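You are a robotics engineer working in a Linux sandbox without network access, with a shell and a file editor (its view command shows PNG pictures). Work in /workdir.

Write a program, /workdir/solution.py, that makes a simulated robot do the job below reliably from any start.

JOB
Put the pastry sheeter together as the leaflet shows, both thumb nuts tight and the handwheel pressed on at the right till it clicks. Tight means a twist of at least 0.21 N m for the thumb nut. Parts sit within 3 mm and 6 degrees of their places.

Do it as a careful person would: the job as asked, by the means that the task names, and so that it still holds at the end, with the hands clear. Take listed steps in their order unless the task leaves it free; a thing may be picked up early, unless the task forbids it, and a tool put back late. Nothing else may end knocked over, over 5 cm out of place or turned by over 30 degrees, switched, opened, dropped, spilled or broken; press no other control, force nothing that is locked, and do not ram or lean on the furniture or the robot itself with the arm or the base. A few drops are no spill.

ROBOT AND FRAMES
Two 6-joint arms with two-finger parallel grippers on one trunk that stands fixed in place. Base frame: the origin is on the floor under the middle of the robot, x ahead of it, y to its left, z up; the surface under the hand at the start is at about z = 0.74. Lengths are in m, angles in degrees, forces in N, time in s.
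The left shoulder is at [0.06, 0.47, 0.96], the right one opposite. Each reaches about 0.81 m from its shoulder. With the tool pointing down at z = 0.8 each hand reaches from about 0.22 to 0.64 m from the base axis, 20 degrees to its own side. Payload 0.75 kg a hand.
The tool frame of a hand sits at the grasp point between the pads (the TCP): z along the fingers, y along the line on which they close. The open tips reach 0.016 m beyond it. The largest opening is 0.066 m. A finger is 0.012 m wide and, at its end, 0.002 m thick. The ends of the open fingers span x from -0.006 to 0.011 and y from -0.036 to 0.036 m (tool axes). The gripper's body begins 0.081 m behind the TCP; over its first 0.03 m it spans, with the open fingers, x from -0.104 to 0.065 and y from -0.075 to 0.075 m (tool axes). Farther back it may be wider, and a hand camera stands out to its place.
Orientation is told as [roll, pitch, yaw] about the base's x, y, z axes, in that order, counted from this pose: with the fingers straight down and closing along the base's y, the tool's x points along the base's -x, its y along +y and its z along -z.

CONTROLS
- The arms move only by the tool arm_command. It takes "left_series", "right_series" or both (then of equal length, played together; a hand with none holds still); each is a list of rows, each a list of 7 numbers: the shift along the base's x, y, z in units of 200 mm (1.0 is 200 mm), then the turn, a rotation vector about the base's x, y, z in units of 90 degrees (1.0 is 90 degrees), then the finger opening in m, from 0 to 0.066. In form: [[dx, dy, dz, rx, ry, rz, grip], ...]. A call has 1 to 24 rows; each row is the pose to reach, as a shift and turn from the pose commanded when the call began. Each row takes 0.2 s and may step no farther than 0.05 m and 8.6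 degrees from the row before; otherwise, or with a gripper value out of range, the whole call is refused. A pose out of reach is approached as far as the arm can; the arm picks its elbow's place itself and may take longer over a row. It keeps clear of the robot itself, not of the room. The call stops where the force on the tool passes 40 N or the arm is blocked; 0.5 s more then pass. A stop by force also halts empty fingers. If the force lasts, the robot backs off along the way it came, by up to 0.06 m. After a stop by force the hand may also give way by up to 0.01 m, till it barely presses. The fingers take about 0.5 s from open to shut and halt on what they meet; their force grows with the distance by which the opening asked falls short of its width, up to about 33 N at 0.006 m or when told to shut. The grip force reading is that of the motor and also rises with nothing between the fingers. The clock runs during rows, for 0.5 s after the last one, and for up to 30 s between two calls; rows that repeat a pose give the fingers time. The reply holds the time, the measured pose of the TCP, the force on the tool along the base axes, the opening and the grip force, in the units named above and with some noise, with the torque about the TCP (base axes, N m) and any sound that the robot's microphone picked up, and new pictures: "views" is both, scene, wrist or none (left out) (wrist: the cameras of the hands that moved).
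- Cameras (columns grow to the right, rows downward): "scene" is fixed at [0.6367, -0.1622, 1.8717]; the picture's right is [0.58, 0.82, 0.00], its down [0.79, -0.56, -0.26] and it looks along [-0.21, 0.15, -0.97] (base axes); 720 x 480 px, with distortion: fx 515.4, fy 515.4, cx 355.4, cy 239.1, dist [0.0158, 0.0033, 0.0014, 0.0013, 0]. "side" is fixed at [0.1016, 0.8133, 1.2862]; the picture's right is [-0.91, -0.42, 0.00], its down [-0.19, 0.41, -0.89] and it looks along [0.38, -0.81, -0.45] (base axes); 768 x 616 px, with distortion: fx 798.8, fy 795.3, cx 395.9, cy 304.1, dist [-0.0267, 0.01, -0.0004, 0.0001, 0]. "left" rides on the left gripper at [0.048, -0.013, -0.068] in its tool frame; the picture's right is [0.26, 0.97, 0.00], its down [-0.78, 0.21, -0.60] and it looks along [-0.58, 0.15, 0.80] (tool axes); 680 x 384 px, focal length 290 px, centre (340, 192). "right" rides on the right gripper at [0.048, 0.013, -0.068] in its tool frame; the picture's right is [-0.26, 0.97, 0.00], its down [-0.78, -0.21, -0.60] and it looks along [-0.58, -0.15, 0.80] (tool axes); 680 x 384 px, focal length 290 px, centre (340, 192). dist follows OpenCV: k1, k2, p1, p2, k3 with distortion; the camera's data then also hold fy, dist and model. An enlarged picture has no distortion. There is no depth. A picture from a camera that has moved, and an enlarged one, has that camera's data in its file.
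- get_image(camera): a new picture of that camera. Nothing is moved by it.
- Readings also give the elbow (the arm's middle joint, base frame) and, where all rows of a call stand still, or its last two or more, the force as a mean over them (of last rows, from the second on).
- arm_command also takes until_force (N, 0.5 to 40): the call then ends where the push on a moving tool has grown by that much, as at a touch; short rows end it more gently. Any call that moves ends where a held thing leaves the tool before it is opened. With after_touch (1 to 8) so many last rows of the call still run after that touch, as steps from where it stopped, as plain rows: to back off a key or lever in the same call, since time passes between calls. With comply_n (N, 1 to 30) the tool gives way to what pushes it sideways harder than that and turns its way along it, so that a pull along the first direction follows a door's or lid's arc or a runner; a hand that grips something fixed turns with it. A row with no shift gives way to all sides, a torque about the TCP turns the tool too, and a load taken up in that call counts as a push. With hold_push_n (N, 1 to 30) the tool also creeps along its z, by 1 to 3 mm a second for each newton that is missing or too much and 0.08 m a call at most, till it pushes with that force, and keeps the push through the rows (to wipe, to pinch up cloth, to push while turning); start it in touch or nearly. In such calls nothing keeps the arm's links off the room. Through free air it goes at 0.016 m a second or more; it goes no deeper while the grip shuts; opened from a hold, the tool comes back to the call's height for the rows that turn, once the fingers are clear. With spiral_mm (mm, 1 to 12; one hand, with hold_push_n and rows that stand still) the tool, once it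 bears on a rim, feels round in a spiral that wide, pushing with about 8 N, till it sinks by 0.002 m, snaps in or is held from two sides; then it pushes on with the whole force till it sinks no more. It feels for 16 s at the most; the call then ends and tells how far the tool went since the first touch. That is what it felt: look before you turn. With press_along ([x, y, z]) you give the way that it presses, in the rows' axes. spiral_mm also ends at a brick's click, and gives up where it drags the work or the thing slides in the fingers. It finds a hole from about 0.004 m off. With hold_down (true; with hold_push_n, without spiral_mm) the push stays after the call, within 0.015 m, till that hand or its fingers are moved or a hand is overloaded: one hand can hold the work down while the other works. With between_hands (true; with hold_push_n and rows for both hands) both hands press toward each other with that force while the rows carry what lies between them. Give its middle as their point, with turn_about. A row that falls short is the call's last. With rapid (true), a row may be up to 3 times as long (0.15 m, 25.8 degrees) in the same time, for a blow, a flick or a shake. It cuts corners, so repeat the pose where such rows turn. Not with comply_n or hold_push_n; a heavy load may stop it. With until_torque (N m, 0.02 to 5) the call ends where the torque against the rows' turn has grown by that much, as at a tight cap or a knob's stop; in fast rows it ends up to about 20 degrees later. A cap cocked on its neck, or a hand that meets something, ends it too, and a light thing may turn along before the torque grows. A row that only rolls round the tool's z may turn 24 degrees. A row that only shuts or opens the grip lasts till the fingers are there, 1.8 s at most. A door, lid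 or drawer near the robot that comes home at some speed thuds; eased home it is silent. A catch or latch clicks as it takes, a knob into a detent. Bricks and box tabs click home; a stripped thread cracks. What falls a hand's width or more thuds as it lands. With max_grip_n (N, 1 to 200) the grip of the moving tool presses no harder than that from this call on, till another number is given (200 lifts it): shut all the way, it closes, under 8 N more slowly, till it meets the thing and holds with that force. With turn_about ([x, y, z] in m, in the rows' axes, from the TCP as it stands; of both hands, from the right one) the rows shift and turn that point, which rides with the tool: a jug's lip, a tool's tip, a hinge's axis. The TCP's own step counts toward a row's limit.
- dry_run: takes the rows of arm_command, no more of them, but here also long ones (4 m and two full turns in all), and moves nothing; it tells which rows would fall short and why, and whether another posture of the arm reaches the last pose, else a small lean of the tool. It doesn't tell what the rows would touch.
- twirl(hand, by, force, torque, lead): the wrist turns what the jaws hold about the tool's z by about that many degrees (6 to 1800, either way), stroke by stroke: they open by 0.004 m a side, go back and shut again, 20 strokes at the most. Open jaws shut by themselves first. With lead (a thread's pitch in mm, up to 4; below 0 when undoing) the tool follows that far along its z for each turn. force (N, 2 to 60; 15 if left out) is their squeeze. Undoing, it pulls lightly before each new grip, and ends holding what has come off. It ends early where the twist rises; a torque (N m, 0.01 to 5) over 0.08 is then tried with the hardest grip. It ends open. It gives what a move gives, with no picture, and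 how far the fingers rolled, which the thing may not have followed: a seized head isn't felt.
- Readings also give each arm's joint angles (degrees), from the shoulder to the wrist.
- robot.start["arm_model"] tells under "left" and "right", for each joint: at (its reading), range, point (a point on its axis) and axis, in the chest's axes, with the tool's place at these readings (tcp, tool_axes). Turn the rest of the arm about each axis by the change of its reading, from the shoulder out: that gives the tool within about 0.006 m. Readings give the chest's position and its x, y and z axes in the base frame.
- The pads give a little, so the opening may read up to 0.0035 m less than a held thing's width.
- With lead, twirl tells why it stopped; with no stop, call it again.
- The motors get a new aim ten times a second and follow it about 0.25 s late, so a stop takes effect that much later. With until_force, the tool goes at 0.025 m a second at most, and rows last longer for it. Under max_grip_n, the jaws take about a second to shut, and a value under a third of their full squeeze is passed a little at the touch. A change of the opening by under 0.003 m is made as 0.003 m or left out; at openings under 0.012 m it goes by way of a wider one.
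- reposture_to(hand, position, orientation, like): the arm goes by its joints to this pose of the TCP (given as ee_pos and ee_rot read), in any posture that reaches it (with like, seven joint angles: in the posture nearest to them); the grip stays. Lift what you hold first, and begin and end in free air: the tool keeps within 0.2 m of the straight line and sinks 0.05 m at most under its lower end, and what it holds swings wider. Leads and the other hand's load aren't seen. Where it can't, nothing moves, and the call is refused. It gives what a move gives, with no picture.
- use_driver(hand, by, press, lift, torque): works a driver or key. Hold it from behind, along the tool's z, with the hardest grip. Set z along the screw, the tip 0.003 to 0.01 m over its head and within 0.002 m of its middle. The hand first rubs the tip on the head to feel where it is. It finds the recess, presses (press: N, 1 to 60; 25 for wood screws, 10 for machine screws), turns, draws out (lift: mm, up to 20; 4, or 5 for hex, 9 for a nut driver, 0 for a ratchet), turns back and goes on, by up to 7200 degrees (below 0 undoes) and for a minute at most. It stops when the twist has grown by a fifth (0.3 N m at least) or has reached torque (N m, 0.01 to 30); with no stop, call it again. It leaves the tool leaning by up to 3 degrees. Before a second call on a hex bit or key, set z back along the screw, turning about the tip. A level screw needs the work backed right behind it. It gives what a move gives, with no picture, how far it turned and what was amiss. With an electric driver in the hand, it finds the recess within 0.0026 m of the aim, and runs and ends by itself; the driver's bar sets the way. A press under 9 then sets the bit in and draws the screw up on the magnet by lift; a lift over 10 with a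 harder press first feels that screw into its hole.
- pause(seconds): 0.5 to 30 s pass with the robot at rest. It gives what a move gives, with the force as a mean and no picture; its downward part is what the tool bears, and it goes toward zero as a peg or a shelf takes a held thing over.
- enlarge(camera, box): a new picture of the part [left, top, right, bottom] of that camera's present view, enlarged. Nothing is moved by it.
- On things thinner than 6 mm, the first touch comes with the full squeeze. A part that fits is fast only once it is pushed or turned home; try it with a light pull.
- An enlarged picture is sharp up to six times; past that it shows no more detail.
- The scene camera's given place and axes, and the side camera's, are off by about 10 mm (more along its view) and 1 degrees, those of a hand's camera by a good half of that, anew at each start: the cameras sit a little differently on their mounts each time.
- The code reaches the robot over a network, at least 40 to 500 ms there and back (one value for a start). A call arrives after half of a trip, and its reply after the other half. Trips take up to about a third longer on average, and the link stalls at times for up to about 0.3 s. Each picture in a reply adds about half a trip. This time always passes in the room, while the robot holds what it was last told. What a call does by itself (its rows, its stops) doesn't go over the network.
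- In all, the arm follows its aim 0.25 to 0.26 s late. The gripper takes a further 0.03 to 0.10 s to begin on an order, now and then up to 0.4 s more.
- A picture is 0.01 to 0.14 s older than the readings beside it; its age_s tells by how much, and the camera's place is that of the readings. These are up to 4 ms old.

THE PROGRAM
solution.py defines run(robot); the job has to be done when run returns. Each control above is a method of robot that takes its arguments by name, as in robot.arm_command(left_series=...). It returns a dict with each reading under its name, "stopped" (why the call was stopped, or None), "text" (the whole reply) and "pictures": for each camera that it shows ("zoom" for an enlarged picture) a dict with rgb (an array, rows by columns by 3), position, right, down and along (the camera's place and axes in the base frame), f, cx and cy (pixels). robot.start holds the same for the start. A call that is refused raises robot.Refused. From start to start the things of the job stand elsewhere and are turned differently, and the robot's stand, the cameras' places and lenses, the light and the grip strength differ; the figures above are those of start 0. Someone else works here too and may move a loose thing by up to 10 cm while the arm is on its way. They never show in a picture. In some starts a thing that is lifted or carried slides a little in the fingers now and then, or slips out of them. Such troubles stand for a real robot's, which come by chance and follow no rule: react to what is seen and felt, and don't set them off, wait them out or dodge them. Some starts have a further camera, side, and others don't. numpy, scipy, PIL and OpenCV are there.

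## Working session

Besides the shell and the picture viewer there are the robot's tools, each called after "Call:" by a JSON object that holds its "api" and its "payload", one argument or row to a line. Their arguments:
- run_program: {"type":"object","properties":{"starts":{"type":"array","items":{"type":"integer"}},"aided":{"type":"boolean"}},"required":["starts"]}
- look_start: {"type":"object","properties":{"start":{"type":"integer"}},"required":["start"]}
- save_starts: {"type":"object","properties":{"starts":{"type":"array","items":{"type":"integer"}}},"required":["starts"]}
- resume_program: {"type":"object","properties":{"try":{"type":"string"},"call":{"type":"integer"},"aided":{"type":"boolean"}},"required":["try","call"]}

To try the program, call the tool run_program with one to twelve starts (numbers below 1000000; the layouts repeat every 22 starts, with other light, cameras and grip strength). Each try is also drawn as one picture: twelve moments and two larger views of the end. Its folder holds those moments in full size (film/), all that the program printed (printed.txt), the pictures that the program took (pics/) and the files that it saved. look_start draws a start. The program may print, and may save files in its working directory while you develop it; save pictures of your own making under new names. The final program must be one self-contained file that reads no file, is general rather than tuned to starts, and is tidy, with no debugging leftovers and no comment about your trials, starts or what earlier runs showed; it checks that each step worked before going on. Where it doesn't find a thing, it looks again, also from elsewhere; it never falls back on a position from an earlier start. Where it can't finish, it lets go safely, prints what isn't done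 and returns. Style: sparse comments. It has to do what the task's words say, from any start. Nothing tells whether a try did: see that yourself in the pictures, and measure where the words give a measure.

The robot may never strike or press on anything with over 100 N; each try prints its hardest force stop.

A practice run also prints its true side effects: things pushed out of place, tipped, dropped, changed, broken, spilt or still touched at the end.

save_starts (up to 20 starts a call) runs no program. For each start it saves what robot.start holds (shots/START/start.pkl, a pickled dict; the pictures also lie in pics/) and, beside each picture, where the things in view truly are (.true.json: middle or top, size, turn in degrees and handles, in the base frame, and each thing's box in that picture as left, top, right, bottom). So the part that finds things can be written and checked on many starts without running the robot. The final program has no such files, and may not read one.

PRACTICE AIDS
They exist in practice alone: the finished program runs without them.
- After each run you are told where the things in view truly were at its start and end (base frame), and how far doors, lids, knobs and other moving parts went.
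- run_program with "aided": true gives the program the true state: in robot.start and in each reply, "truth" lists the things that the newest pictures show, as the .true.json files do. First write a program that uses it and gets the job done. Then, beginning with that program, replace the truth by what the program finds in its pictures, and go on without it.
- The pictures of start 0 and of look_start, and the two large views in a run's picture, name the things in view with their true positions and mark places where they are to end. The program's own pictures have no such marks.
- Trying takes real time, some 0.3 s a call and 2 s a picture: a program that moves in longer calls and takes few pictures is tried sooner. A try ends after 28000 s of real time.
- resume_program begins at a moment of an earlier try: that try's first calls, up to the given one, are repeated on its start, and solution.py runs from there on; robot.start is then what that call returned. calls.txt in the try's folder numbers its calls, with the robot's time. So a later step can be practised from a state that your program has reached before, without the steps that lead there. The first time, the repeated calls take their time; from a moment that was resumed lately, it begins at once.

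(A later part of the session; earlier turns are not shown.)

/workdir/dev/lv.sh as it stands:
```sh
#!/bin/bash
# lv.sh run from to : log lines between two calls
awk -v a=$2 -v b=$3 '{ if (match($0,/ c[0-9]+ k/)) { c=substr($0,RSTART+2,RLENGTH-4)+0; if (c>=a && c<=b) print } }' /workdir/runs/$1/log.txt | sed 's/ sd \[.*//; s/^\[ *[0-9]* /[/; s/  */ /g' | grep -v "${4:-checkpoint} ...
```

Call:
{"api": "run_program", "payload": {
  "starts": [111,118,119,128,112,117,124,123,130,131,110,121]
}}

```text
start 111: the program ran to its end; ended at 1723 s after 882 calls; force stops 0; side effects: none; picture: runs/034_start111/film.png
truly, at the start (base frame, m): flour pan middle [0.474, -0.285, 0.763], turned -90.0 degrees; lower bearing middle [0.397, 0.502, 0.75], turned -87.0 degrees; lower bearing middle [0.347, 0.318, 0.768], turned 44.0 degrees; gap block middle [0.348, 0.424, 0.775], turned 173.0 degrees; gap block middle [0.45, 0.521, 0.757], turned 28.0 degrees; top block middle [0.556, 0.472, 0.768], turned 5.0 degrees; top block middle [0.479, -0.109, 0.768], turned 115.0 degrees; steel roller middle [0.565, 0.326, 0.777], turned 0.0 degrees; wooden roller middle [0.645, 0.335, 0.777], turned 0.0 degrees; dough table middle [0.554, -0.255, 0.766], turned -90.0 degrees; dough table middle [0.629, -0.332, 0.766], turned 88.0 degrees; finger guard middle [0.385, 0.045, 0.777], turned -90.0 degrees; bridge plate middle [0.481, 0.335, 0.777], turned -90.0 degrees; thumb nut middle [0.393, -0.214, 0.764], turned -145.0 degrees; thumb nut middle [0.373, -0.45, 0.749], turned 147.0 degrees; handwheel middle [0.407, -0.153, 0.793], turned 0.0 degrees
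truly, at the end (base frame, m): flour pan middle [0.555, 0.044, 0.778], turned -90.0 degrees; lower bearing middle [0.555, -0.04, 0.808], turned -90.0 degrees; lower bearing middle [0.556, 0.13, 0.808], turned -90.0 degrees; gap block middle [0.555, -0.04, 0.842], turned 90.0 degrees; gap block middle [0.556, 0.13, 0.842], turned -90.0 degrees; top block middle [0.556, 0.13, 0.876], turned -90.0 degrees; top block middle [0.555, -0.04, 0.876], turned 90.0 degrees; steel roller middle [0.555, 0.038, 0.815], turned 0.0 degrees; wooden roller middle [0.556, 0.044, 0.856], turned 0.0 degrees; dough table middle [0.617, 0.045, 0.832], turned -90.0 degrees; dough table middle [0.494, 0.046, 0.832], turned 90.0 degrees; finger guard middle [0.519, 0.046, 0.871], turned -91.0 degrees; bridge plate middle [0.555, 0.045, 0.904], turned -90.0 degrees; thumb nut middle [0.534, 0.13, 0.905], turned -100.0 degrees; thumb nut middle [0.576, -0.04, 0.905], turned 39.0 degrees; handwheel middle [0.555, -0.077, 0.815], turned 0.0 degrees
The left thumb nut holds 0.36 N m.
The right thumb nut holds 0.41 N m.
The handwheel has clicked.
The sheeter is put together.

start 118: the program ran to its end; ended at 1686 s after 782 calls; force stops 0; side effects: none; picture: runs/034_start118/film.png
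truly, at the start (base frame, m): flour pan middle [0.441, -0.336, 0.763], turned -92.0 degrees; lower bearing middle [0.54, 0.443, 0.75], turned 42.0 degrees; lower bearing middle [0.361, 0.174, 0.768], turned -24.0 degrees; gap block middle [0.379, 0.395, 0.775], turned -66.0 degrees; gap block middle [0.356, 0.283, 0.775], turned -155.0 degrees; top block middle [0.47, 0.132, 0.768], turned -157.0 degrees; top block middle [0.325, 0.086, 0.768], turned 143.0 degrees; steel roller middle [0.548, 0.273, 0.777], turned -2.0 degrees; wooden roller middle [0.628, 0.279, 0.777], turned -2.0 degrees; dough table middle [0.522, -0.308, 0.766], turned -92.0 degrees; dough table middle [0.64, -0.371, 0.766], turned -117.0 degrees; finger guard middle [0.36, -0.004, 0.777], turned -92.0 degrees; bridge plate middle [0.463, 0.284, 0.777], turned -92.0 degrees; thumb nut middle [0.362, -0.304, 0.764], turned -92.0 degrees; thumb nut middle [0.358, -0.429, 0.764], turned 31.0 degrees; handwheel middle [0.377, -0.203, 0.793], turned -2.0 degrees
truly, at the end (base frame, m): flour pan middle [0.53, -0.01, 0.778], turned -92.0 degrees; lower bearing middle [0.528, -0.094, 0.808], turned 88.0 degrees; lower bearing middle [0.533, 0.077, 0.808], turned -92.0 degrees; gap block middle [0.533, 0.077, 0.842], turned 88.0 degrees; gap block middle [0.527, -0.094, 0.842], turned -92.0 degrees; top block middle [0.533, 0.077, 0.876], turned -92.0 degrees; top block middle [0.527, -0.093, 0.876], turned 88.0 degrees; steel roller middle [0.53, -0.015, 0.815], turned -2.0 degrees; wooden roller middle [0.53, -0.008, 0.856], turned -2.0 degrees; dough table middle [0.593, -0.01, 0.832], turned -92.0 degrees; dough table middle [0.469, -0.006, 0.832], turned -92.0 degrees; finger guard middle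 [0.495, -0.008, 0.871], turned -92.0 degrees; bridge plate middle [0.53, -0.009, 0.904], turned -91.0 degrees; thumb nut middle [0.512, 0.077, 0.905], turned -168.0 degrees; thumb nut middle [0.549, -0.094, 0.905], turned -50.0 degrees; handwheel middle [0.526, -0.131, 0.815], turned -2.0 degrees
The left thumb nut holds 0.43 N m.
The right thumb nut holds 0.40 N m.
The handwheel has clicked.
The sheeter is put together.

start 119: the program ran to its end; ended at 1568 s after 830 calls; force stops 0; side effects: none; picture: runs/034_start119/film.png
truly, at the start (base frame, m): flour pan middle [0.454, -0.321, 0.763], turned -87.0 degrees; lower bearing middle [0.365, 0.174, 0.768], turned -61.0 degrees; lower bearing middle [0.441, 0.474, 0.75], turned 149.0 degrees; gap block middle [0.333, 0.404, 0.775], turned 108.0 degrees; gap block middle [0.441, 0.164, 0.775], turned -4.0 degrees; top block middle [0.506, 0.153, 0.768], turned 61.0 degrees; top block middle [0.367, 0.295, 0.768], turned 156.0 degrees; steel roller middle [0.511, 0.295, 0.777], turned 3.0 degrees; wooden roller middle [0.591, 0.308, 0.777], turned 3.0 degrees; dough table middle [0.533, -0.286, 0.766], turned -87.0 degrees; dough table middle [0.689, -0.348, 0.764], turned 6.0 degrees; finger guard middle [0.347, 0.004, 0.777], turned -87.0 degrees; bridge plate middle [0.427, 0.299, 0.777], turned -87.0 degrees; thumb nut middle [0.467, -0.205, 0.764], turned -104.0 degrees; thumb nut middle [0.335, -0.301, 0.764], turned -124.0 degrees; handwheel middle [0.38, -0.193, 0.793], turned 3.0 degrees
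truly, at the end (base frame, m): flour pan middle [0.517, 0.014, 0.778], turned -87.0 degrees; lower bearing middle [0.521, -0.072, 0.808], turned -87.0 degrees; lower bearing middle [0.512, 0.099, 0.808], turned -87.0 degrees; gap block middle [0.513, 0.099, 0.842], turned -87.0 degrees; gap block middle [0.522, -0.071, 0.842], turned 93.0 degrees; top block middle [0.521, -0.072, 0.876], turned 93.0 degrees; top block middle [0.513, 0.099, 0.876], turned 93.0 degrees; steel roller middle [0.517, 0.006, 0.815], turned 3.0 degrees; wooden roller middle [0.517, 0.014, 0.856], turned 3.0 degrees; dough table middle [0.579, 0.016, 0.832], turned 93.0 degrees; dough table middle [0.455, 0.011, 0.832], turned 93.0 degrees; finger guard middle [0.481, 0.011, 0.871], turned -87.0 degrees; bridge plate middle [0.517, 0.014, 0.904], turned 93.0 degrees; thumb nut middle [0.491, 0.097, 0.905], turned -171.0 degrees; thumb nut middle [0.542, -0.07, 0.905], turned 139.0 degrees; handwheel middle [0.523, -0.109, 0.815], turned 3.0 degrees
The left thumb nut holds 0.47 N m.
The right thumb nut holds 0.42 N m.
The handwheel has clicked.
The sheeter is put together.

start 128: the program ran to its end; ended at 63 s after 38 calls; force stops 0; side effects: none; picture: runs/034_start128/film.png
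truly, at the start (base frame, m): flour pan middle [0.409, -0.337, 0.763], turned -100.0 degrees; lower bearing middle [0.404, 0.229, 0.768], turned 145.0 degrees; lower bearing middle [0.389, 0.166, 0.768], turned -109.0 degrees; gap block middle [0.355, 0.079, 0.775], turned 127.0 degrees; gap block middle [0.415, 0.477, 0.75], turned -77.0 degrees; top block middle [0.411, -0.14, 0.768], turned -43.0 degrees; top block middle [0.485, 0.134, 0.768], turned 127.0 degrees; steel roller middle [0.607, 0.248, 0.777], turned -10.0 degrees; wooden roller middle [0.687, 0.242, 0.777], turned -10.0 degrees; dough table middle [0.493, -0.322, 0.766], turned -100.0 degrees; dough table middle [0.58, -0.399, 0.766], turned 84.0 degrees; finger guard middle [0.38, 0.003, 0.777], turned -100.0 degrees; bridge plate middle [0.525, 0.271, 0.777], turned -100.0 degrees; thumb nut middle [0.33, -0.321, 0.764], turned 59.0 degrees; thumb nut middle [0.428, -0.457, 0.752], turned 138.0 degrees; handwheel middle [0.366, -0.196, 0.793], turned -10.0 degrees
truly, at the end (base frame, m): flour pan middle [0.409, -0.337, 0.763], turned -100.0 degrees; lower bearing middle [0.404, 0.229, 0.768], turned 145.0 degrees; lower bearing middle [0.389, 0.166, 0.768], turned -109.0 degrees; gap block middle [0.355, 0.079, 0.775], turned 127.0 degrees; gap block middle [0.415, 0.477, 0.75], turned -77.0 degrees; top block middle [0.411, -0.14, 0.768], turned -43.0 degrees; top block middle [0.485, 0.134, 0.768], turned 127.0 degrees; steel roller middle [0.607, 0.248, 0.777], turned -10.0 degrees; wooden roller middle [0.687, 0.242, 0.777], turned -10.0 degrees; dough table middle [0.493, -0.322, 0.766], turned -100.0 degrees; dough table middle [0.58, -0.399, 0.766], turned 84.0 degrees; finger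 guard middle [0.38, 0.003, 0.777], turned -100.0 degrees; bridge plate middle [0.525, 0.271, 0.777], turned -100.0 degrees; thumb nut middle [0.33, -0.321, 0.764], turned 59.0 degrees; thumb nut middle [0.428, -0.457, 0.752], turned 138.0 degrees; handwheel middle [0.366, -0.196, 0.793], turned -10.0 degrees
Giving up: the left hand does not see the sheeter.
Not done: flour pan, left lower bearing, right lower bearing, steel roller, left gap block, right gap block, wooden roller, left top block, right top block, back dough table, front dough table, finger guard, bridge plate, left thumb nut, right thumb nut, handwheel.

start 112: the program ran to its end; ended at 1779 s after 847 calls; force stops 0; side effects: none; picture: runs/034_start112/film.png
truly, at the start (base frame, m): flour pan middle [0.439, -0.445, 0.763], turned 84.0 degrees; lower bearing middle [0.396, 0.395, 0.768], turned -2.0 degrees; lower bearing middle [0.49, 0.422, 0.753], turned -12.0 degrees; gap block middle [0.36, 0.244, 0.775], turned 97.0 degrees; gap block middle [0.326, 0.173, 0.775], turned 170.0 degrees; top block middle [0.333, 0.307, 0.768], turned -14.0 degrees; top block middle [0.348, 0.098, 0.768], turned 53.0 degrees; steel roller middle [0.543, 0.252, 0.777], turned -2.0 degrees; wooden roller middle [0.623, 0.257, 0.777], turned -2.0 degrees; dough table middle [0.52, -0.37, 0.766], turned 89.0 degrees; dough table middle [0.637, -0.41, 0.76], turned -88.0 degrees; finger guard middle [0.352, -0.021, 0.777], turned -92.0 degrees; bridge plate middle [0.459, 0.264, 0.777], turned -92.0 degrees; thumb nut middle [0.304, -0.328, 0.764], turned -116.0 degrees; thumb nut middle [0.301, -0.467, 0.749], turned 131.0 degrees; handwheel middle [0.365, -0.221, 0.793], turned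 -2.0 degrees
truly, at the end (base frame, m): flour pan middle [0.521, -0.03, 0.778], turned -92.0 degrees; lower bearing middle [0.518, -0.113, 0.808], turned -93.0 degrees; lower bearing middle [0.526, 0.056, 0.808], turned 87.0 degrees; gap block middle [0.526, 0.056, 0.842], turned -93.0 degrees; gap block middle [0.517, -0.114, 0.842], turned 87.0 degrees; top block middle [0.526, 0.056, 0.876], turned -93.0 degrees; top block middle [0.518, -0.114, 0.876], turned 87.0 degrees; steel roller middle [0.522, -0.036, 0.815], turned -3.0 degrees; wooden roller middle [0.522, -0.03, 0.856], turned -3.0 degrees; dough table middle [0.584, -0.032, 0.832], turned 87.0 degrees; dough table middle [0.46, -0.025, 0.832], turned -92.0 degrees; finger guard middle [0.485, -0.027, 0.871], turned -92.0 degrees; bridge plate middle [0.522, -0.028, 0.904], turned -92.0 degrees; thumb nut middle [0.504, 0.057, 0.905], turned 108.0 degrees; thumb nut middle [0.538, -0.115, 0.905], turned 6.0 degrees; handwheel middle [0.516, -0.151, 0.815], turned -3.0 degrees
The left thumb nut holds 0.36 N m.
The right thumb nut holds 0.49 N m.
The handwheel has clicked.
The sheeter is put together.

start 117: the program ran to its end; ended at 1840 s after 820 calls; force stops 0; side effects: none; picture: runs/034_start117/film.png
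truly, at the start (base frame, m): flour pan middle [0.375, -0.377, 0.763], turned -88.0 degrees; lower bearing middle [0.339, 0.1, 0.768], turned -59.0 degrees; lower bearing middle [0.287, 0.327, 0.768], turned 3.0 degrees; gap block middle [0.373, 0.437, 0.757], turned -149.0 degrees; gap block middle [0.228, 0.211, 0.775], turned -24.0 degrees; top block middle [0.264, 0.079, 0.768], turned -94.0 degrees; top block middle [0.444, 0.089, 0.768], turned 128.0 degrees; steel roller middle [0.445, 0.237, 0.777], turned 2.0 degrees; wooden roller middle [0.525, 0.248, 0.777], turned 2.0 degrees; dough table middle [0.46, -0.366, 0.766], turned 93.0 degrees; dough table middle [0.607, -0.397, 0.765], turned -151.0 degrees; finger guard middle [0.275, -0.05, 0.777], turned -88.0 degrees; bridge plate middle [0.361, 0.242, 0.777], turned -88.0 degrees; thumb nut middle [0.252, -0.339, 0.764], turned 165.0 degrees; thumb nut middle [0.275, -0.414, 0.764], turned 38.0 degrees; handwheel middle [0.303, -0.248, 0.793], turned 2.0 degrees
truly, at the end (base frame, m): flour pan middle [0.444, -0.046, 0.778], turned 92.0 degrees; lower bearing middle [0.447, -0.13, 0.808], turned -88.0 degrees; lower bearing middle [0.442, 0.04, 0.808], turned -88.0 degrees; gap block middle [0.443, 0.04, 0.842], turned 92.0 degrees; gap block middle [0.447, -0.13, 0.842], turned 92.0 degrees; top block middle [0.448, -0.13, 0.876], turned -88.0 degrees; top block middle [0.443, 0.04, 0.876], turned -88.0 degrees; steel roller middle [0.445, -0.052, 0.815], turned 2.0 degrees; wooden roller middle [0.446, -0.045, 0.856], turned 2.0 degrees; dough table middle [0.508, -0.042, 0.832], turned -88.0 degrees; dough table middle [0.384, -0.047, 0.832], turned -88.0 degrees; finger guard middle [0.409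, -0.046, 0.871], turned -88.0 degrees; bridge plate middle [0.446, -0.046, 0.904], turned 92.0 degrees; thumb nut middle [0.469, -0.129, 0.905], turned -98.0 degrees; thumb nut middle [0.421, 0.039, 0.905], turned -114.0 degrees; handwheel middle [0.448, -0.167, 0.815], turned 2.0 degrees
The left thumb nut holds 0.44 N m.
The right thumb nut holds 0.50 N m.
The handwheel has clicked.
The sheeter is put together.

start 124: the program ran to its end; ended at 854 s after 394 calls; force stops 0; side effects: none; picture: runs/034_start124/film.png
truly, at the start (base frame, m): flour pan middle [0.316, -0.557, 0.763], turned 72.0 degrees; lower bearing middle [0.396, 0.2, 0.768], turned 135.0 degrees; lower bearing middle [0.467, -0.04, 0.768], turned 142.0 degrees; gap block middle [0.424, -0.022, 0.775], turned 75.0 degrees; gap block middle [0.586, 0.197, 0.775], turned 86.0 degrees; top block middle [0.365, 0.078, 0.768], turned 88.0 degrees; top block middle [0.469, 0.268, 0.757], turned 173.0 degrees; steel roller middle [0.567, 0.061, 0.777], turned -14.0 degrees; wooden roller middle [0.647, 0.051, 0.777], turned -14.0 degrees; dough table middle [0.462, -0.432, 0.766], turned -111.0 degrees; dough table middle [0.512, -0.603, 0.766], turned 80.0 degrees; finger guard middle [0.327, -0.17, 0.777], turned -104.0 degrees; bridge plate middle [0.487, 0.089, 0.777], turned -104.0 degrees; thumb nut middle [0.256, -0.52, 0.764], turned 16.0 degrees; thumb nut middle [0.186, -0.63, 0.749], turned -134.0 degrees; handwheel middle [0.302, -0.369, 0.793], turned -13.0 degrees
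truly, at the end (base frame, m): flour pan middle [0.491, -0.212, 0.778], turned -103.0 degrees; lower bearing middle [0.512, -0.127, 0.808], turned 76.0 degrees; lower bearing middle [0.472, -0.292, 0.808], turned 76.0 degrees; gap block middle [0.472, -0.292, 0.842], turned 77.0 degrees; gap block middle [0.511, -0.128, 0.842], turned -104.0 degrees; top block middle [0.365, 0.078, 0.768], turned 88.0 degrees; top block middle [0.469, 0.268, 0.757], turned 173.0 degrees; steel roller middle [0.49, -0.218, 0.815], turned 166.0 degrees; wooden roller middle [0.647, 0.051, 0.777], turned -14.0 degrees; dough table middle [0.462, -0.432, 0.766], turned -111.0 degrees; dough table middle [0.512, -0.604, 0.766], turned 80.0 degrees; finger guard middle [0.327, -0.17, 0.777], turned -104.0 degrees; bridge plate middle [0.487, 0.089, 0.777], turned -104.0 degrees; thumb nut middle [0.256, -0.52, 0.764], turned 16.0 degrees; thumb nut middle [0.186, -0.63, 0.749], turned -134.0 degrees; handwheel middle [0.302, -0.369, 0.793], turned -14.0 degrees
Giving up: no grasp takes the wooden roller to its place.
Not done: wooden roller, left top block, right top block, back dough table, front dough table, finger guard, bridge plate, left thumb nut, right thumb nut, handwheel.

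start 123: the program ran to its end; ended at 1306 s after 691 calls; force stops 0; side effects: none; picture: runs/034_start123/film.png
truly, at the start (base frame, m): flour pan middle [0.382, -0.3, 0.763], turned -89.0 degrees; lower bearing middle [0.367, 0.451, 0.768], turned 129.0 degrees; lower bearing middle [0.269, 0.4, 0.768], turned 123.0 degrees; gap block middle [0.388, 0.196, 0.775], turned -84.0 degrees; gap block middle [0.296, 0.267, 0.775], turned -89.0 degrees; top block middle [0.272, 0.229, 0.768], turned -74.0 degrees; top block middle [0.279, 0.177, 0.768], turned 101.0 degrees; steel roller middle [0.465, 0.313, 0.777], turned 1.0 degrees; wooden roller middle [0.545, 0.322, 0.777], turned 1.0 degrees; dough table middle [0.462, -0.269, 0.766], turned -89.0 degrees; dough table middle [0.552, -0.268, 0.766], turned -89.0 degrees; finger guard middle [0.289, 0.029, 0.777], turned -89.0 degrees; bridge plate middle [0.38, 0.32, 0.777], turned -89.0 degrees; thumb nut middle [0.263, -0.304, 0.764], turned -12.0 degrees; thumb nut middle [0.28, -0.418, 0.749], turned -13.0 degrees; handwheel middle [0.313, -0.169, 0.793], turned 1.0 degrees
truly, at the end (base frame, m): flour pan middle [0.458, 0.032, 0.778], turned 91.0 degrees; lower bearing middle [0.458, 0.117, 0.808], turned -90.0 degrees; lower bearing middle [0.459, -0.053, 0.808], turned -90.0 degrees; gap block middle [0.459, -0.054, 0.842], turned -90.0 degrees; gap block middle [0.458, 0.117, 0.842], turned 90.0 degrees; top block middle [0.458, 0.117, 0.876], turned 90.0 degrees; top block middle [0.459, -0.053, 0.876], turned -90.0 degrees; steel roller middle [0.459, 0.025, 0.815], turned 0.0 degrees; wooden roller middle [0.458, 0.031, 0.856], turned 0.0 degrees; dough table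 middle [0.521, 0.032, 0.832], turned 90.0 degrees; dough table middle [0.397, 0.031, 0.832], turned -89.0 degrees; finger guard middle [0.423, 0.032, 0.871], turned -89.0 degrees; bridge plate middle [0.459, 0.031, 0.904], turned 90.0 degrees; thumb nut middle [0.437, 0.116, 0.905], turned -112.0 degrees; thumb nut middle [0.48, -0.053, 0.905], turned -135.0 degrees; handwheel middle [0.459, -0.091, 0.815], turned 0.0 degrees
The left thumb nut holds 0.44 N m.
The right thumb nut holds 0.48 N m.
The handwheel has clicked.
The sheeter is put together.

start 130: the program ran to its end; ended at 1863 s after 972 calls; force stops 0; side effects: none; picture: runs/034_start130/film.png
truly, at the start (base frame, m): flour pan middle [0.341, -0.461, 0.763], turned -104.0 degrees; lower bearing middle [0.408, 0.298, 0.768], turned 139.0 degrees; lower bearing middle [0.491, 0.279, 0.768], turned -121.0 degrees; gap block middle [0.383, -0.01, 0.775], turned 167.0 degrees; gap block middle [0.379, 0.111, 0.775], turned 168.0 degrees; top block middle [0.442, 0.022, 0.768], turned -98.0 degrees; top block middle [0.49, -0.009, 0.768], turned -128.0 degrees; steel roller middle [0.58, 0.109, 0.777], turned -14.0 degrees; wooden roller middle [0.66, 0.097, 0.777], turned -14.0 degrees; dough table middle [0.426, -0.452, 0.766], turned -104.0 degrees; dough table middle [0.558, -0.525, 0.765], turned -59.0 degrees; finger guard middle [0.336, -0.119, 0.777], turned -104.0 degrees; bridge plate middle [0.501, 0.138, 0.777], turned -104.0 degrees; thumb nut middle [0.215, -0.453, 0.764], turned -55.0 degrees; thumb nut middle [0.256, -0.502, 0.764], turned -27.0 degrees; handwheel middle [0.308, -0.317, 0.793], turned -14.0 degrees
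truly, at the end (base frame, m): flour pan middle [0.495, -0.166, 0.778], turned 71.0 degrees; lower bearing middle [0.522, -0.084, 0.808], turned 71.0 degrees; lower bearing middle [0.467, -0.245, 0.808], turned 71.0 degrees; gap block middle [0.467, -0.245, 0.842], turned 72.0 degrees; gap block middle [0.521, -0.084, 0.842], turned 72.0 degrees; top block middle [0.521, -0.084, 0.876], turned -108.0 degrees; top block middle [0.467, -0.245, 0.876], turned -109.0 degrees; steel roller middle [0.492, -0.172, 0.815], turned 161.0 degrees; wooden roller middle [0.494, -0.165, 0.856], turned 162.0 degrees; dough table middle [0.554, -0.184, 0.832], turned 72.0 degrees; dough table middle [0.436, -0.145, 0.832], turned -108.0 degrees; finger guard middle [0.461, -0.153, 0.871], turned -108.0 degrees; bridge plate middle [0.495, -0.164, 0.904], turned -108.0 degrees; thumb nut middle [0.501, -0.078, 0.905], turned 88.0 degrees; thumb nut middle [0.487, -0.252, 0.905], turned 151.0 degrees; handwheel middle [0.455, -0.281, 0.815], turned -19.0 degrees
The left thumb nut holds 0.48 N m.
The right thumb nut holds 0.42 N m.
The handwheel has clicked.
The sheeter is put together.

start 131: the program ran to its end; ended at 1601 s after 771 calls; force stops 0; side effects: none; picture: runs/034_start131/film.png
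truly, at the start (base frame, m): flour pan middle [0.398, -0.546, 0.762], turned -127.0 degrees; lower bearing middle [0.489, 0.311, 0.768], turned 130.0 degrees; lower bearing middle [0.348, 0.009, 0.768], turned -57.0 degrees; gap block middle [0.379, 0.366, 0.757], turned -28.0 degrees; gap block middle [0.318, -0.149, 0.775], turned 47.0 degrees; top block middle [0.414, 0.008, 0.768], turned 133.0 degrees; top block middle [0.356, 0.118, 0.768], turned 152.0 degrees; steel roller middle [0.551, 0.162, 0.777], turned -3.0 degrees; wooden roller middle [0.632, 0.166, 0.777], turned -3.0 degrees; dough table middle [0.51, -0.418, 0.766], turned -93.0 degrees; dough table middle [0.657, -0.451, 0.759], turned -84.0 degrees; finger guard middle [0.357, -0.109, 0.777], turned -93.0 degrees; bridge plate middle [0.468, 0.175, 0.777], turned -93.0 degrees; thumb nut middle [0.315, -0.383, 0.764], turned 97.0 degrees; thumb nut middle [0.311, -0.477, 0.764], turned -100.0 degrees; handwheel middle [0.368, -0.309, 0.793], turned -3.0 degrees
truly, at the end (base frame, m): flour pan middle [0.527, -0.12, 0.778], turned -93.0 degrees; lower bearing middle [0.531, -0.033, 0.808], turned 87.0 degrees; lower bearing middle [0.522, -0.203, 0.808], turned -93.0 degrees; gap block middle [0.531, -0.033, 0.842], turned -93.0 degrees; gap block middle [0.522, -0.203, 0.842], turned 87.0 degrees; top block middle [0.522, -0.203, 0.876], turned 87.0 degrees; top block middle [0.531, -0.033, 0.876], turned -93.0 degrees; steel roller middle [0.526, -0.126, 0.815], turned 177.0 degrees; wooden roller middle [0.527, -0.119, 0.856], turned -3.0 degrees; dough table middle [0.588, -0.121, 0.832], turned 87.0 degrees; dough table middle [0.465, -0.115, 0.832], turned -93.0 degrees; finger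 guard middle [0.491, -0.116, 0.871], turned -93.0 degrees; bridge plate middle [0.527, -0.118, 0.904], turned -93.0 degrees; thumb nut middle [0.51, -0.033, 0.905], turned -45.0 degrees; thumb nut middle [0.543, -0.205, 0.905], turned 93.0 degrees; handwheel middle [0.519, -0.241, 0.815], turned -3.0 degrees
The left thumb nut holds 0.50 N m.
The right thumb nut holds 0.48 N m.
The handwheel has clicked.
The sheeter is put together.

start 110: the program ran to its end; ended at 1619 s after 742 calls; force stops 0; side effects: none; picture: runs/034_start110/film.png
truly, at the start (base frame, m): flour pan middle [0.354, -0.331, 0.763], turned -101.0 degrees; lower bearing middle [0.406, 0.236, 0.768], turned -177.0 degrees; lower bearing middle [0.351, 0.205, 0.768], turned -1.0 degrees; gap block middle [0.431, 0.154, 0.775], turned 113.0 degrees; gap block middle [0.521, 0.404, 0.775], turned -32.0 degrees; top block middle [0.497, 0.126, 0.768], turned -110.0 degrees; top block middle [0.426, 0.355, 0.768], turned 93.0 degrees; steel roller middle [0.563, 0.251, 0.777], turned -11.0 degrees; wooden roller middle [0.643, 0.244, 0.777], turned -11.0 degrees; dough table middle [0.439, -0.317, 0.766], turned -101.0 degrees; dough table middle [0.488, -0.439, 0.766], turned -102.0 degrees; finger guard middle [0.331, 0.011, 0.777], turned -101.0 degrees; bridge plate middle [0.482, 0.276, 0.777], turned -101.0 degrees; thumb nut middle [0.282, -0.285, 0.764], turned -101.0 degrees; thumb nut middle [0.354, -0.45, 0.749], turned 172.0 degrees; handwheel middle [0.314, -0.188, 0.793], turned -11.0 degrees
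truly, at the end (base frame, m): flour pan middle [0.498, -0.023, 0.778], turned 79.0 degrees; lower bearing middle [0.515, 0.061, 0.808], turned -101.0 degrees; lower bearing middle [0.481, -0.107, 0.808], turned 79.0 degrees; gap block middle [0.481, -0.107, 0.842], turned 79.0 degrees; gap block middle [0.515, 0.061, 0.842], turned -101.0 degrees; top block middle [0.481, -0.106, 0.876], turned -102.0 degrees; top block middle [0.515, 0.061, 0.876], turned -101.0 degrees; steel roller middle [0.497, -0.03, 0.815], turned -11.0 degrees; wooden roller middle [0.499, -0.022, 0.856], turned -11.0 degrees; dough table middle [0.559, -0.035, 0.832], turned -101.0 degrees; dough table middle [0.437, -0.011, 0.832], turned 78.0 degrees; finger guard middle [0.463, -0.016, 0.871], turned -102.0 degrees; bridge plate middle [0.497, -0.024, 0.904], turned -101.0 degrees; thumb nut middle [0.494, 0.064, 0.905], turned 126.0 degrees; thumb nut middle [0.502, -0.111, 0.905], turned -85.0 degrees; handwheel middle [0.474, -0.143, 0.815], turned -11.0 degrees
The left thumb nut holds 0.38 N m.
The right thumb nut holds 0.38 N m.
The handwheel has clicked.
The sheeter is put together.

start 121: the program ran to its end; ended at 1769 s after 859 calls; force stops 0; side effects: none; picture: runs/034_start121/film.png
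truly, at the start (base frame, m): flour pan middle [0.418, -0.348, 0.763], turned -92.0 degrees; lower bearing middle [0.349, 0.362, 0.768], turned 171.0 degrees; lower bearing middle [0.416, 0.407, 0.768], turned -138.0 degrees; gap block middle [0.307, 0.118, 0.775], turned 167.0 degrees; gap block middle [0.327, 0.411, 0.775], turned -90.0 degrees; top block middle [0.406, 0.137, 0.768], turned 159.0 degrees; top block middle [0.454, 0.131, 0.768], turned 31.0 degrees; steel roller middle [0.528, 0.26, 0.777], turned -2.0 degrees; wooden roller middle [0.608, 0.266, 0.777], turned -2.0 degrees; dough table middle [0.499, -0.321, 0.766], turned -92.0 degrees; dough table middle [0.59, -0.411, 0.766], turned -108.0 degrees; finger guard middle [0.339, -0.015, 0.777], turned -92.0 degrees; bridge plate middle [0.444, 0.271, 0.777], turned -92.0 degrees; thumb nut middle [0.309, -0.322, 0.764], turned -59.0 degrees; thumb nut middle [0.388, -0.462, 0.749], turned 80.0 degrees; handwheel middle [0.355, -0.214, 0.793], turned -2.0 degrees
truly, at the end (base frame, m): flour pan middle [0.509, -0.02, 0.778], turned -92.0 degrees; lower bearing middle [0.512, 0.064, 0.808], turned 88.0 degrees; lower bearing middle [0.506, -0.106, 0.808], turned 88.0 degrees; gap block middle [0.506, -0.106, 0.842], turned 88.0 degrees; gap block middle [0.512, 0.064, 0.842], turned 88.0 degrees; top block middle [0.506, -0.106, 0.876], turned 88.0 degrees; top block middle [0.513, 0.064, 0.876], turned 88.0 degrees; steel roller middle [0.509, -0.028, 0.815], turned -2.0 degrees; wooden roller middle [0.509, -0.02, 0.856], turned -2.0 degrees; dough table middle [0.571, -0.023, 0.832], turned -92.0 degrees; dough table middle [0.448, -0.018, 0.832], turned -92.0 degrees; finger guard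 middle [0.474, -0.019, 0.871], turned -92.0 degrees; bridge plate middle [0.51, -0.021, 0.904], turned -92.0 degrees; thumb nut middle [0.491, 0.065, 0.905], turned 15.0 degrees; thumb nut middle [0.527, -0.107, 0.905], turned -14.0 degrees; handwheel middle [0.505, -0.143, 0.815], turned -2.0 degrees
The left thumb nut holds 0.44 N m.
The right thumb nut holds 0.44 N m.
The handwheel has clicked.
The sheeter is put together.
```

```bash
cd /workdir; for d in runs/034_*; do echo "$d: $(grep -c ' shut ' $d/log.txt) picks; $(tail -1 $d/log.txt)"; grep TROUBLE $d/log.txt | cut -c1-120; done; dev/lv.sh 034_start128 0 40 'xxx' 170
```

```text
runs/034_start110: 20 picks; [3312 c742 k235] END cpu 148 rss 272
runs/034_start111: 24 picks; [3478 c882 k263] END cpu 172 rss 255
runs/034_start112: 19 picks; [3861 c847 k263] END cpu 150 rss 289
[1256 c419 k146] TROUBLE the dough table is no longer where it was
[1838 c578 k207] TROUBLE the bridge plate sticks on the way in
runs/034_start117: 20 picks; [3811 c820 k265] END cpu 169 rss 270
[1653 c524 k201] TROUBLE the bridge plate has shifted in the fingers
[1792 c570 k217] TROUBLE the right arm was stopped: stopped in row 10 (right hand): the held thing left the tool; the co
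runs/034_start118: 21 picks; [3807 c782 k248] END cpu 162 rss 291
runs/034_start119: 22 picks; [3468 c830 k258] END cpu 169 rss 272
[1392 c515 k176] TROUBLE the dough table has shifted in the fingers
runs/034_start121: 21 picks; [3490 c859 k273] END cpu 167 rss 317
[ 469 c165 k64] TROUBLE the left arm was stopped: stopped in row 7 (left hand): the held thing left the tool; the comman
[ 580 c205 k73] TROUBLE the right arm was stopped: stopped in row 7 (right hand): the held thing left the tool; the comm
[ 806 c276 k95] TROUBLE the steel roller keeps eluding the hand
[1167 c411 k148] TROUBLE the top block is no longer where it was
[1774 c611 k221] TROUBLE the bridge plate has shifted in the fingers
runs/034_start123: 16 picks; [2930 c691 k222] END cpu 119 rss 272
runs/034_start124: 10 picks; [1266 c394 k136] END cpu 145 rss 265
[1099 c352 k120] TROUBLE the wooden roller keeps eluding the hand
[1122 c358 k122] TROUBLE no grasp takes the wooden roller to its place
[1138 c363 k124] TROUBLE no grasp takes the wooden roller to its place
[1156 c368 k126] TROUBLE no grasp takes the wooden roller to its place
[1176 c373 k128] TROUBLE no grasp takes the wooden roller to its place
[1193 c378 k130] TROUBLE no grasp takes the wooden roller to its place
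[1211 c383 k132] TROUBLE no grasp takes the wooden roller to its place
[1238 c388 k134] TROUBLE no grasp takes the wooden roller to its place
[1257 c393 k136] TROUBLE no grasp takes the wooden roller to its place
runs/034_start128: 0 picks; [  82 c38 k14] END cpu 10 rss 258
runs/034_start130: 25 picks; [3719 c972 k277] END cpu 178 rss 286
[3376 c887 k259] TROUBLE the right arm was stopped: stopped in row 24 (right hand): the held thing left the tool; the co
runs/034_start131: 20 picks; [3317 c771 k248] END cpu 135 rss 267
[c5 k0] sight left wrong 45.0 score 0.49 n 881 [10.53 -8.16 1.54 1.21 -2.47 -0.91]
[c7 k1] sight left wrong 3.6 score 0.50 n 1035 [ 4.01 2.79 -6.5 1.16 1.28 0.42]
[c11 k2] sight left wrong 10.2 score 0.46 n 1555 [21.31 5.23 4.29 0.3 1.9 2.69]
[c15 k3] sight left wrong 4.0 score 0.37 n 1165 [ -2.9 -11.2 -1.14 -0.13 0.57 0.39]
[c17 k4] sight left wrong 4.0 score 0.36 n 1157 [-4.43 -5.07 -2.49 -0.43 0.48 0.52]
[c19 k5] sight left wrong 4.0 score 0.37 n 1154 [-7.1 -1.49 -3.19 -0.6 0.2 0.67]
[c21 k6] sight left wrong 4.0 score 0.36 n 1159 [-4.62 -6.32 -1.08 -0.32 0.3 0.38]
[c23 k7] sight left wrong 4.0 score 0.36 n 1165 [-4.04 -7.93 -1.45 -0.26 0.42 0.38]
[c25 k8] sight left wrong 4.0 score 0.35 n 1122 [-1.46 3.94 0.12 -0.51 0.62 0.69]
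[c27 k9] sight left wrong 4.0 score 0.37 n 1112 [ 0.06 4.5 2.44 -0.36 0.57 0.49]
[c29 k10] sight left wrong 4.0 score 0.36 n 1151 [-6.64 -2.3 -2.67 -0.54 0.14 0.58]
[c31 k11] sight left wrong 4.0 score 0.36 n 1116 [-0.21 2.3 2.23 -0.32 0.57 0.49]
[c33 k12] sight left wrong 4.0 score 0.37 n 1156 [-3.67 -6.51 -3.27 -0.41 0.61 0.55]
[c35 k13] sight left wrong 4.0 score 0.37 n 1164 [-2.81 -7.58 -3.51 -0.38 0.73 0.54]
[c37 k14] adrift [ 0.63 0.22 0.24 -0.56 -0.22 0.85]
[c38 k14] END cpu 10 rss 258
```

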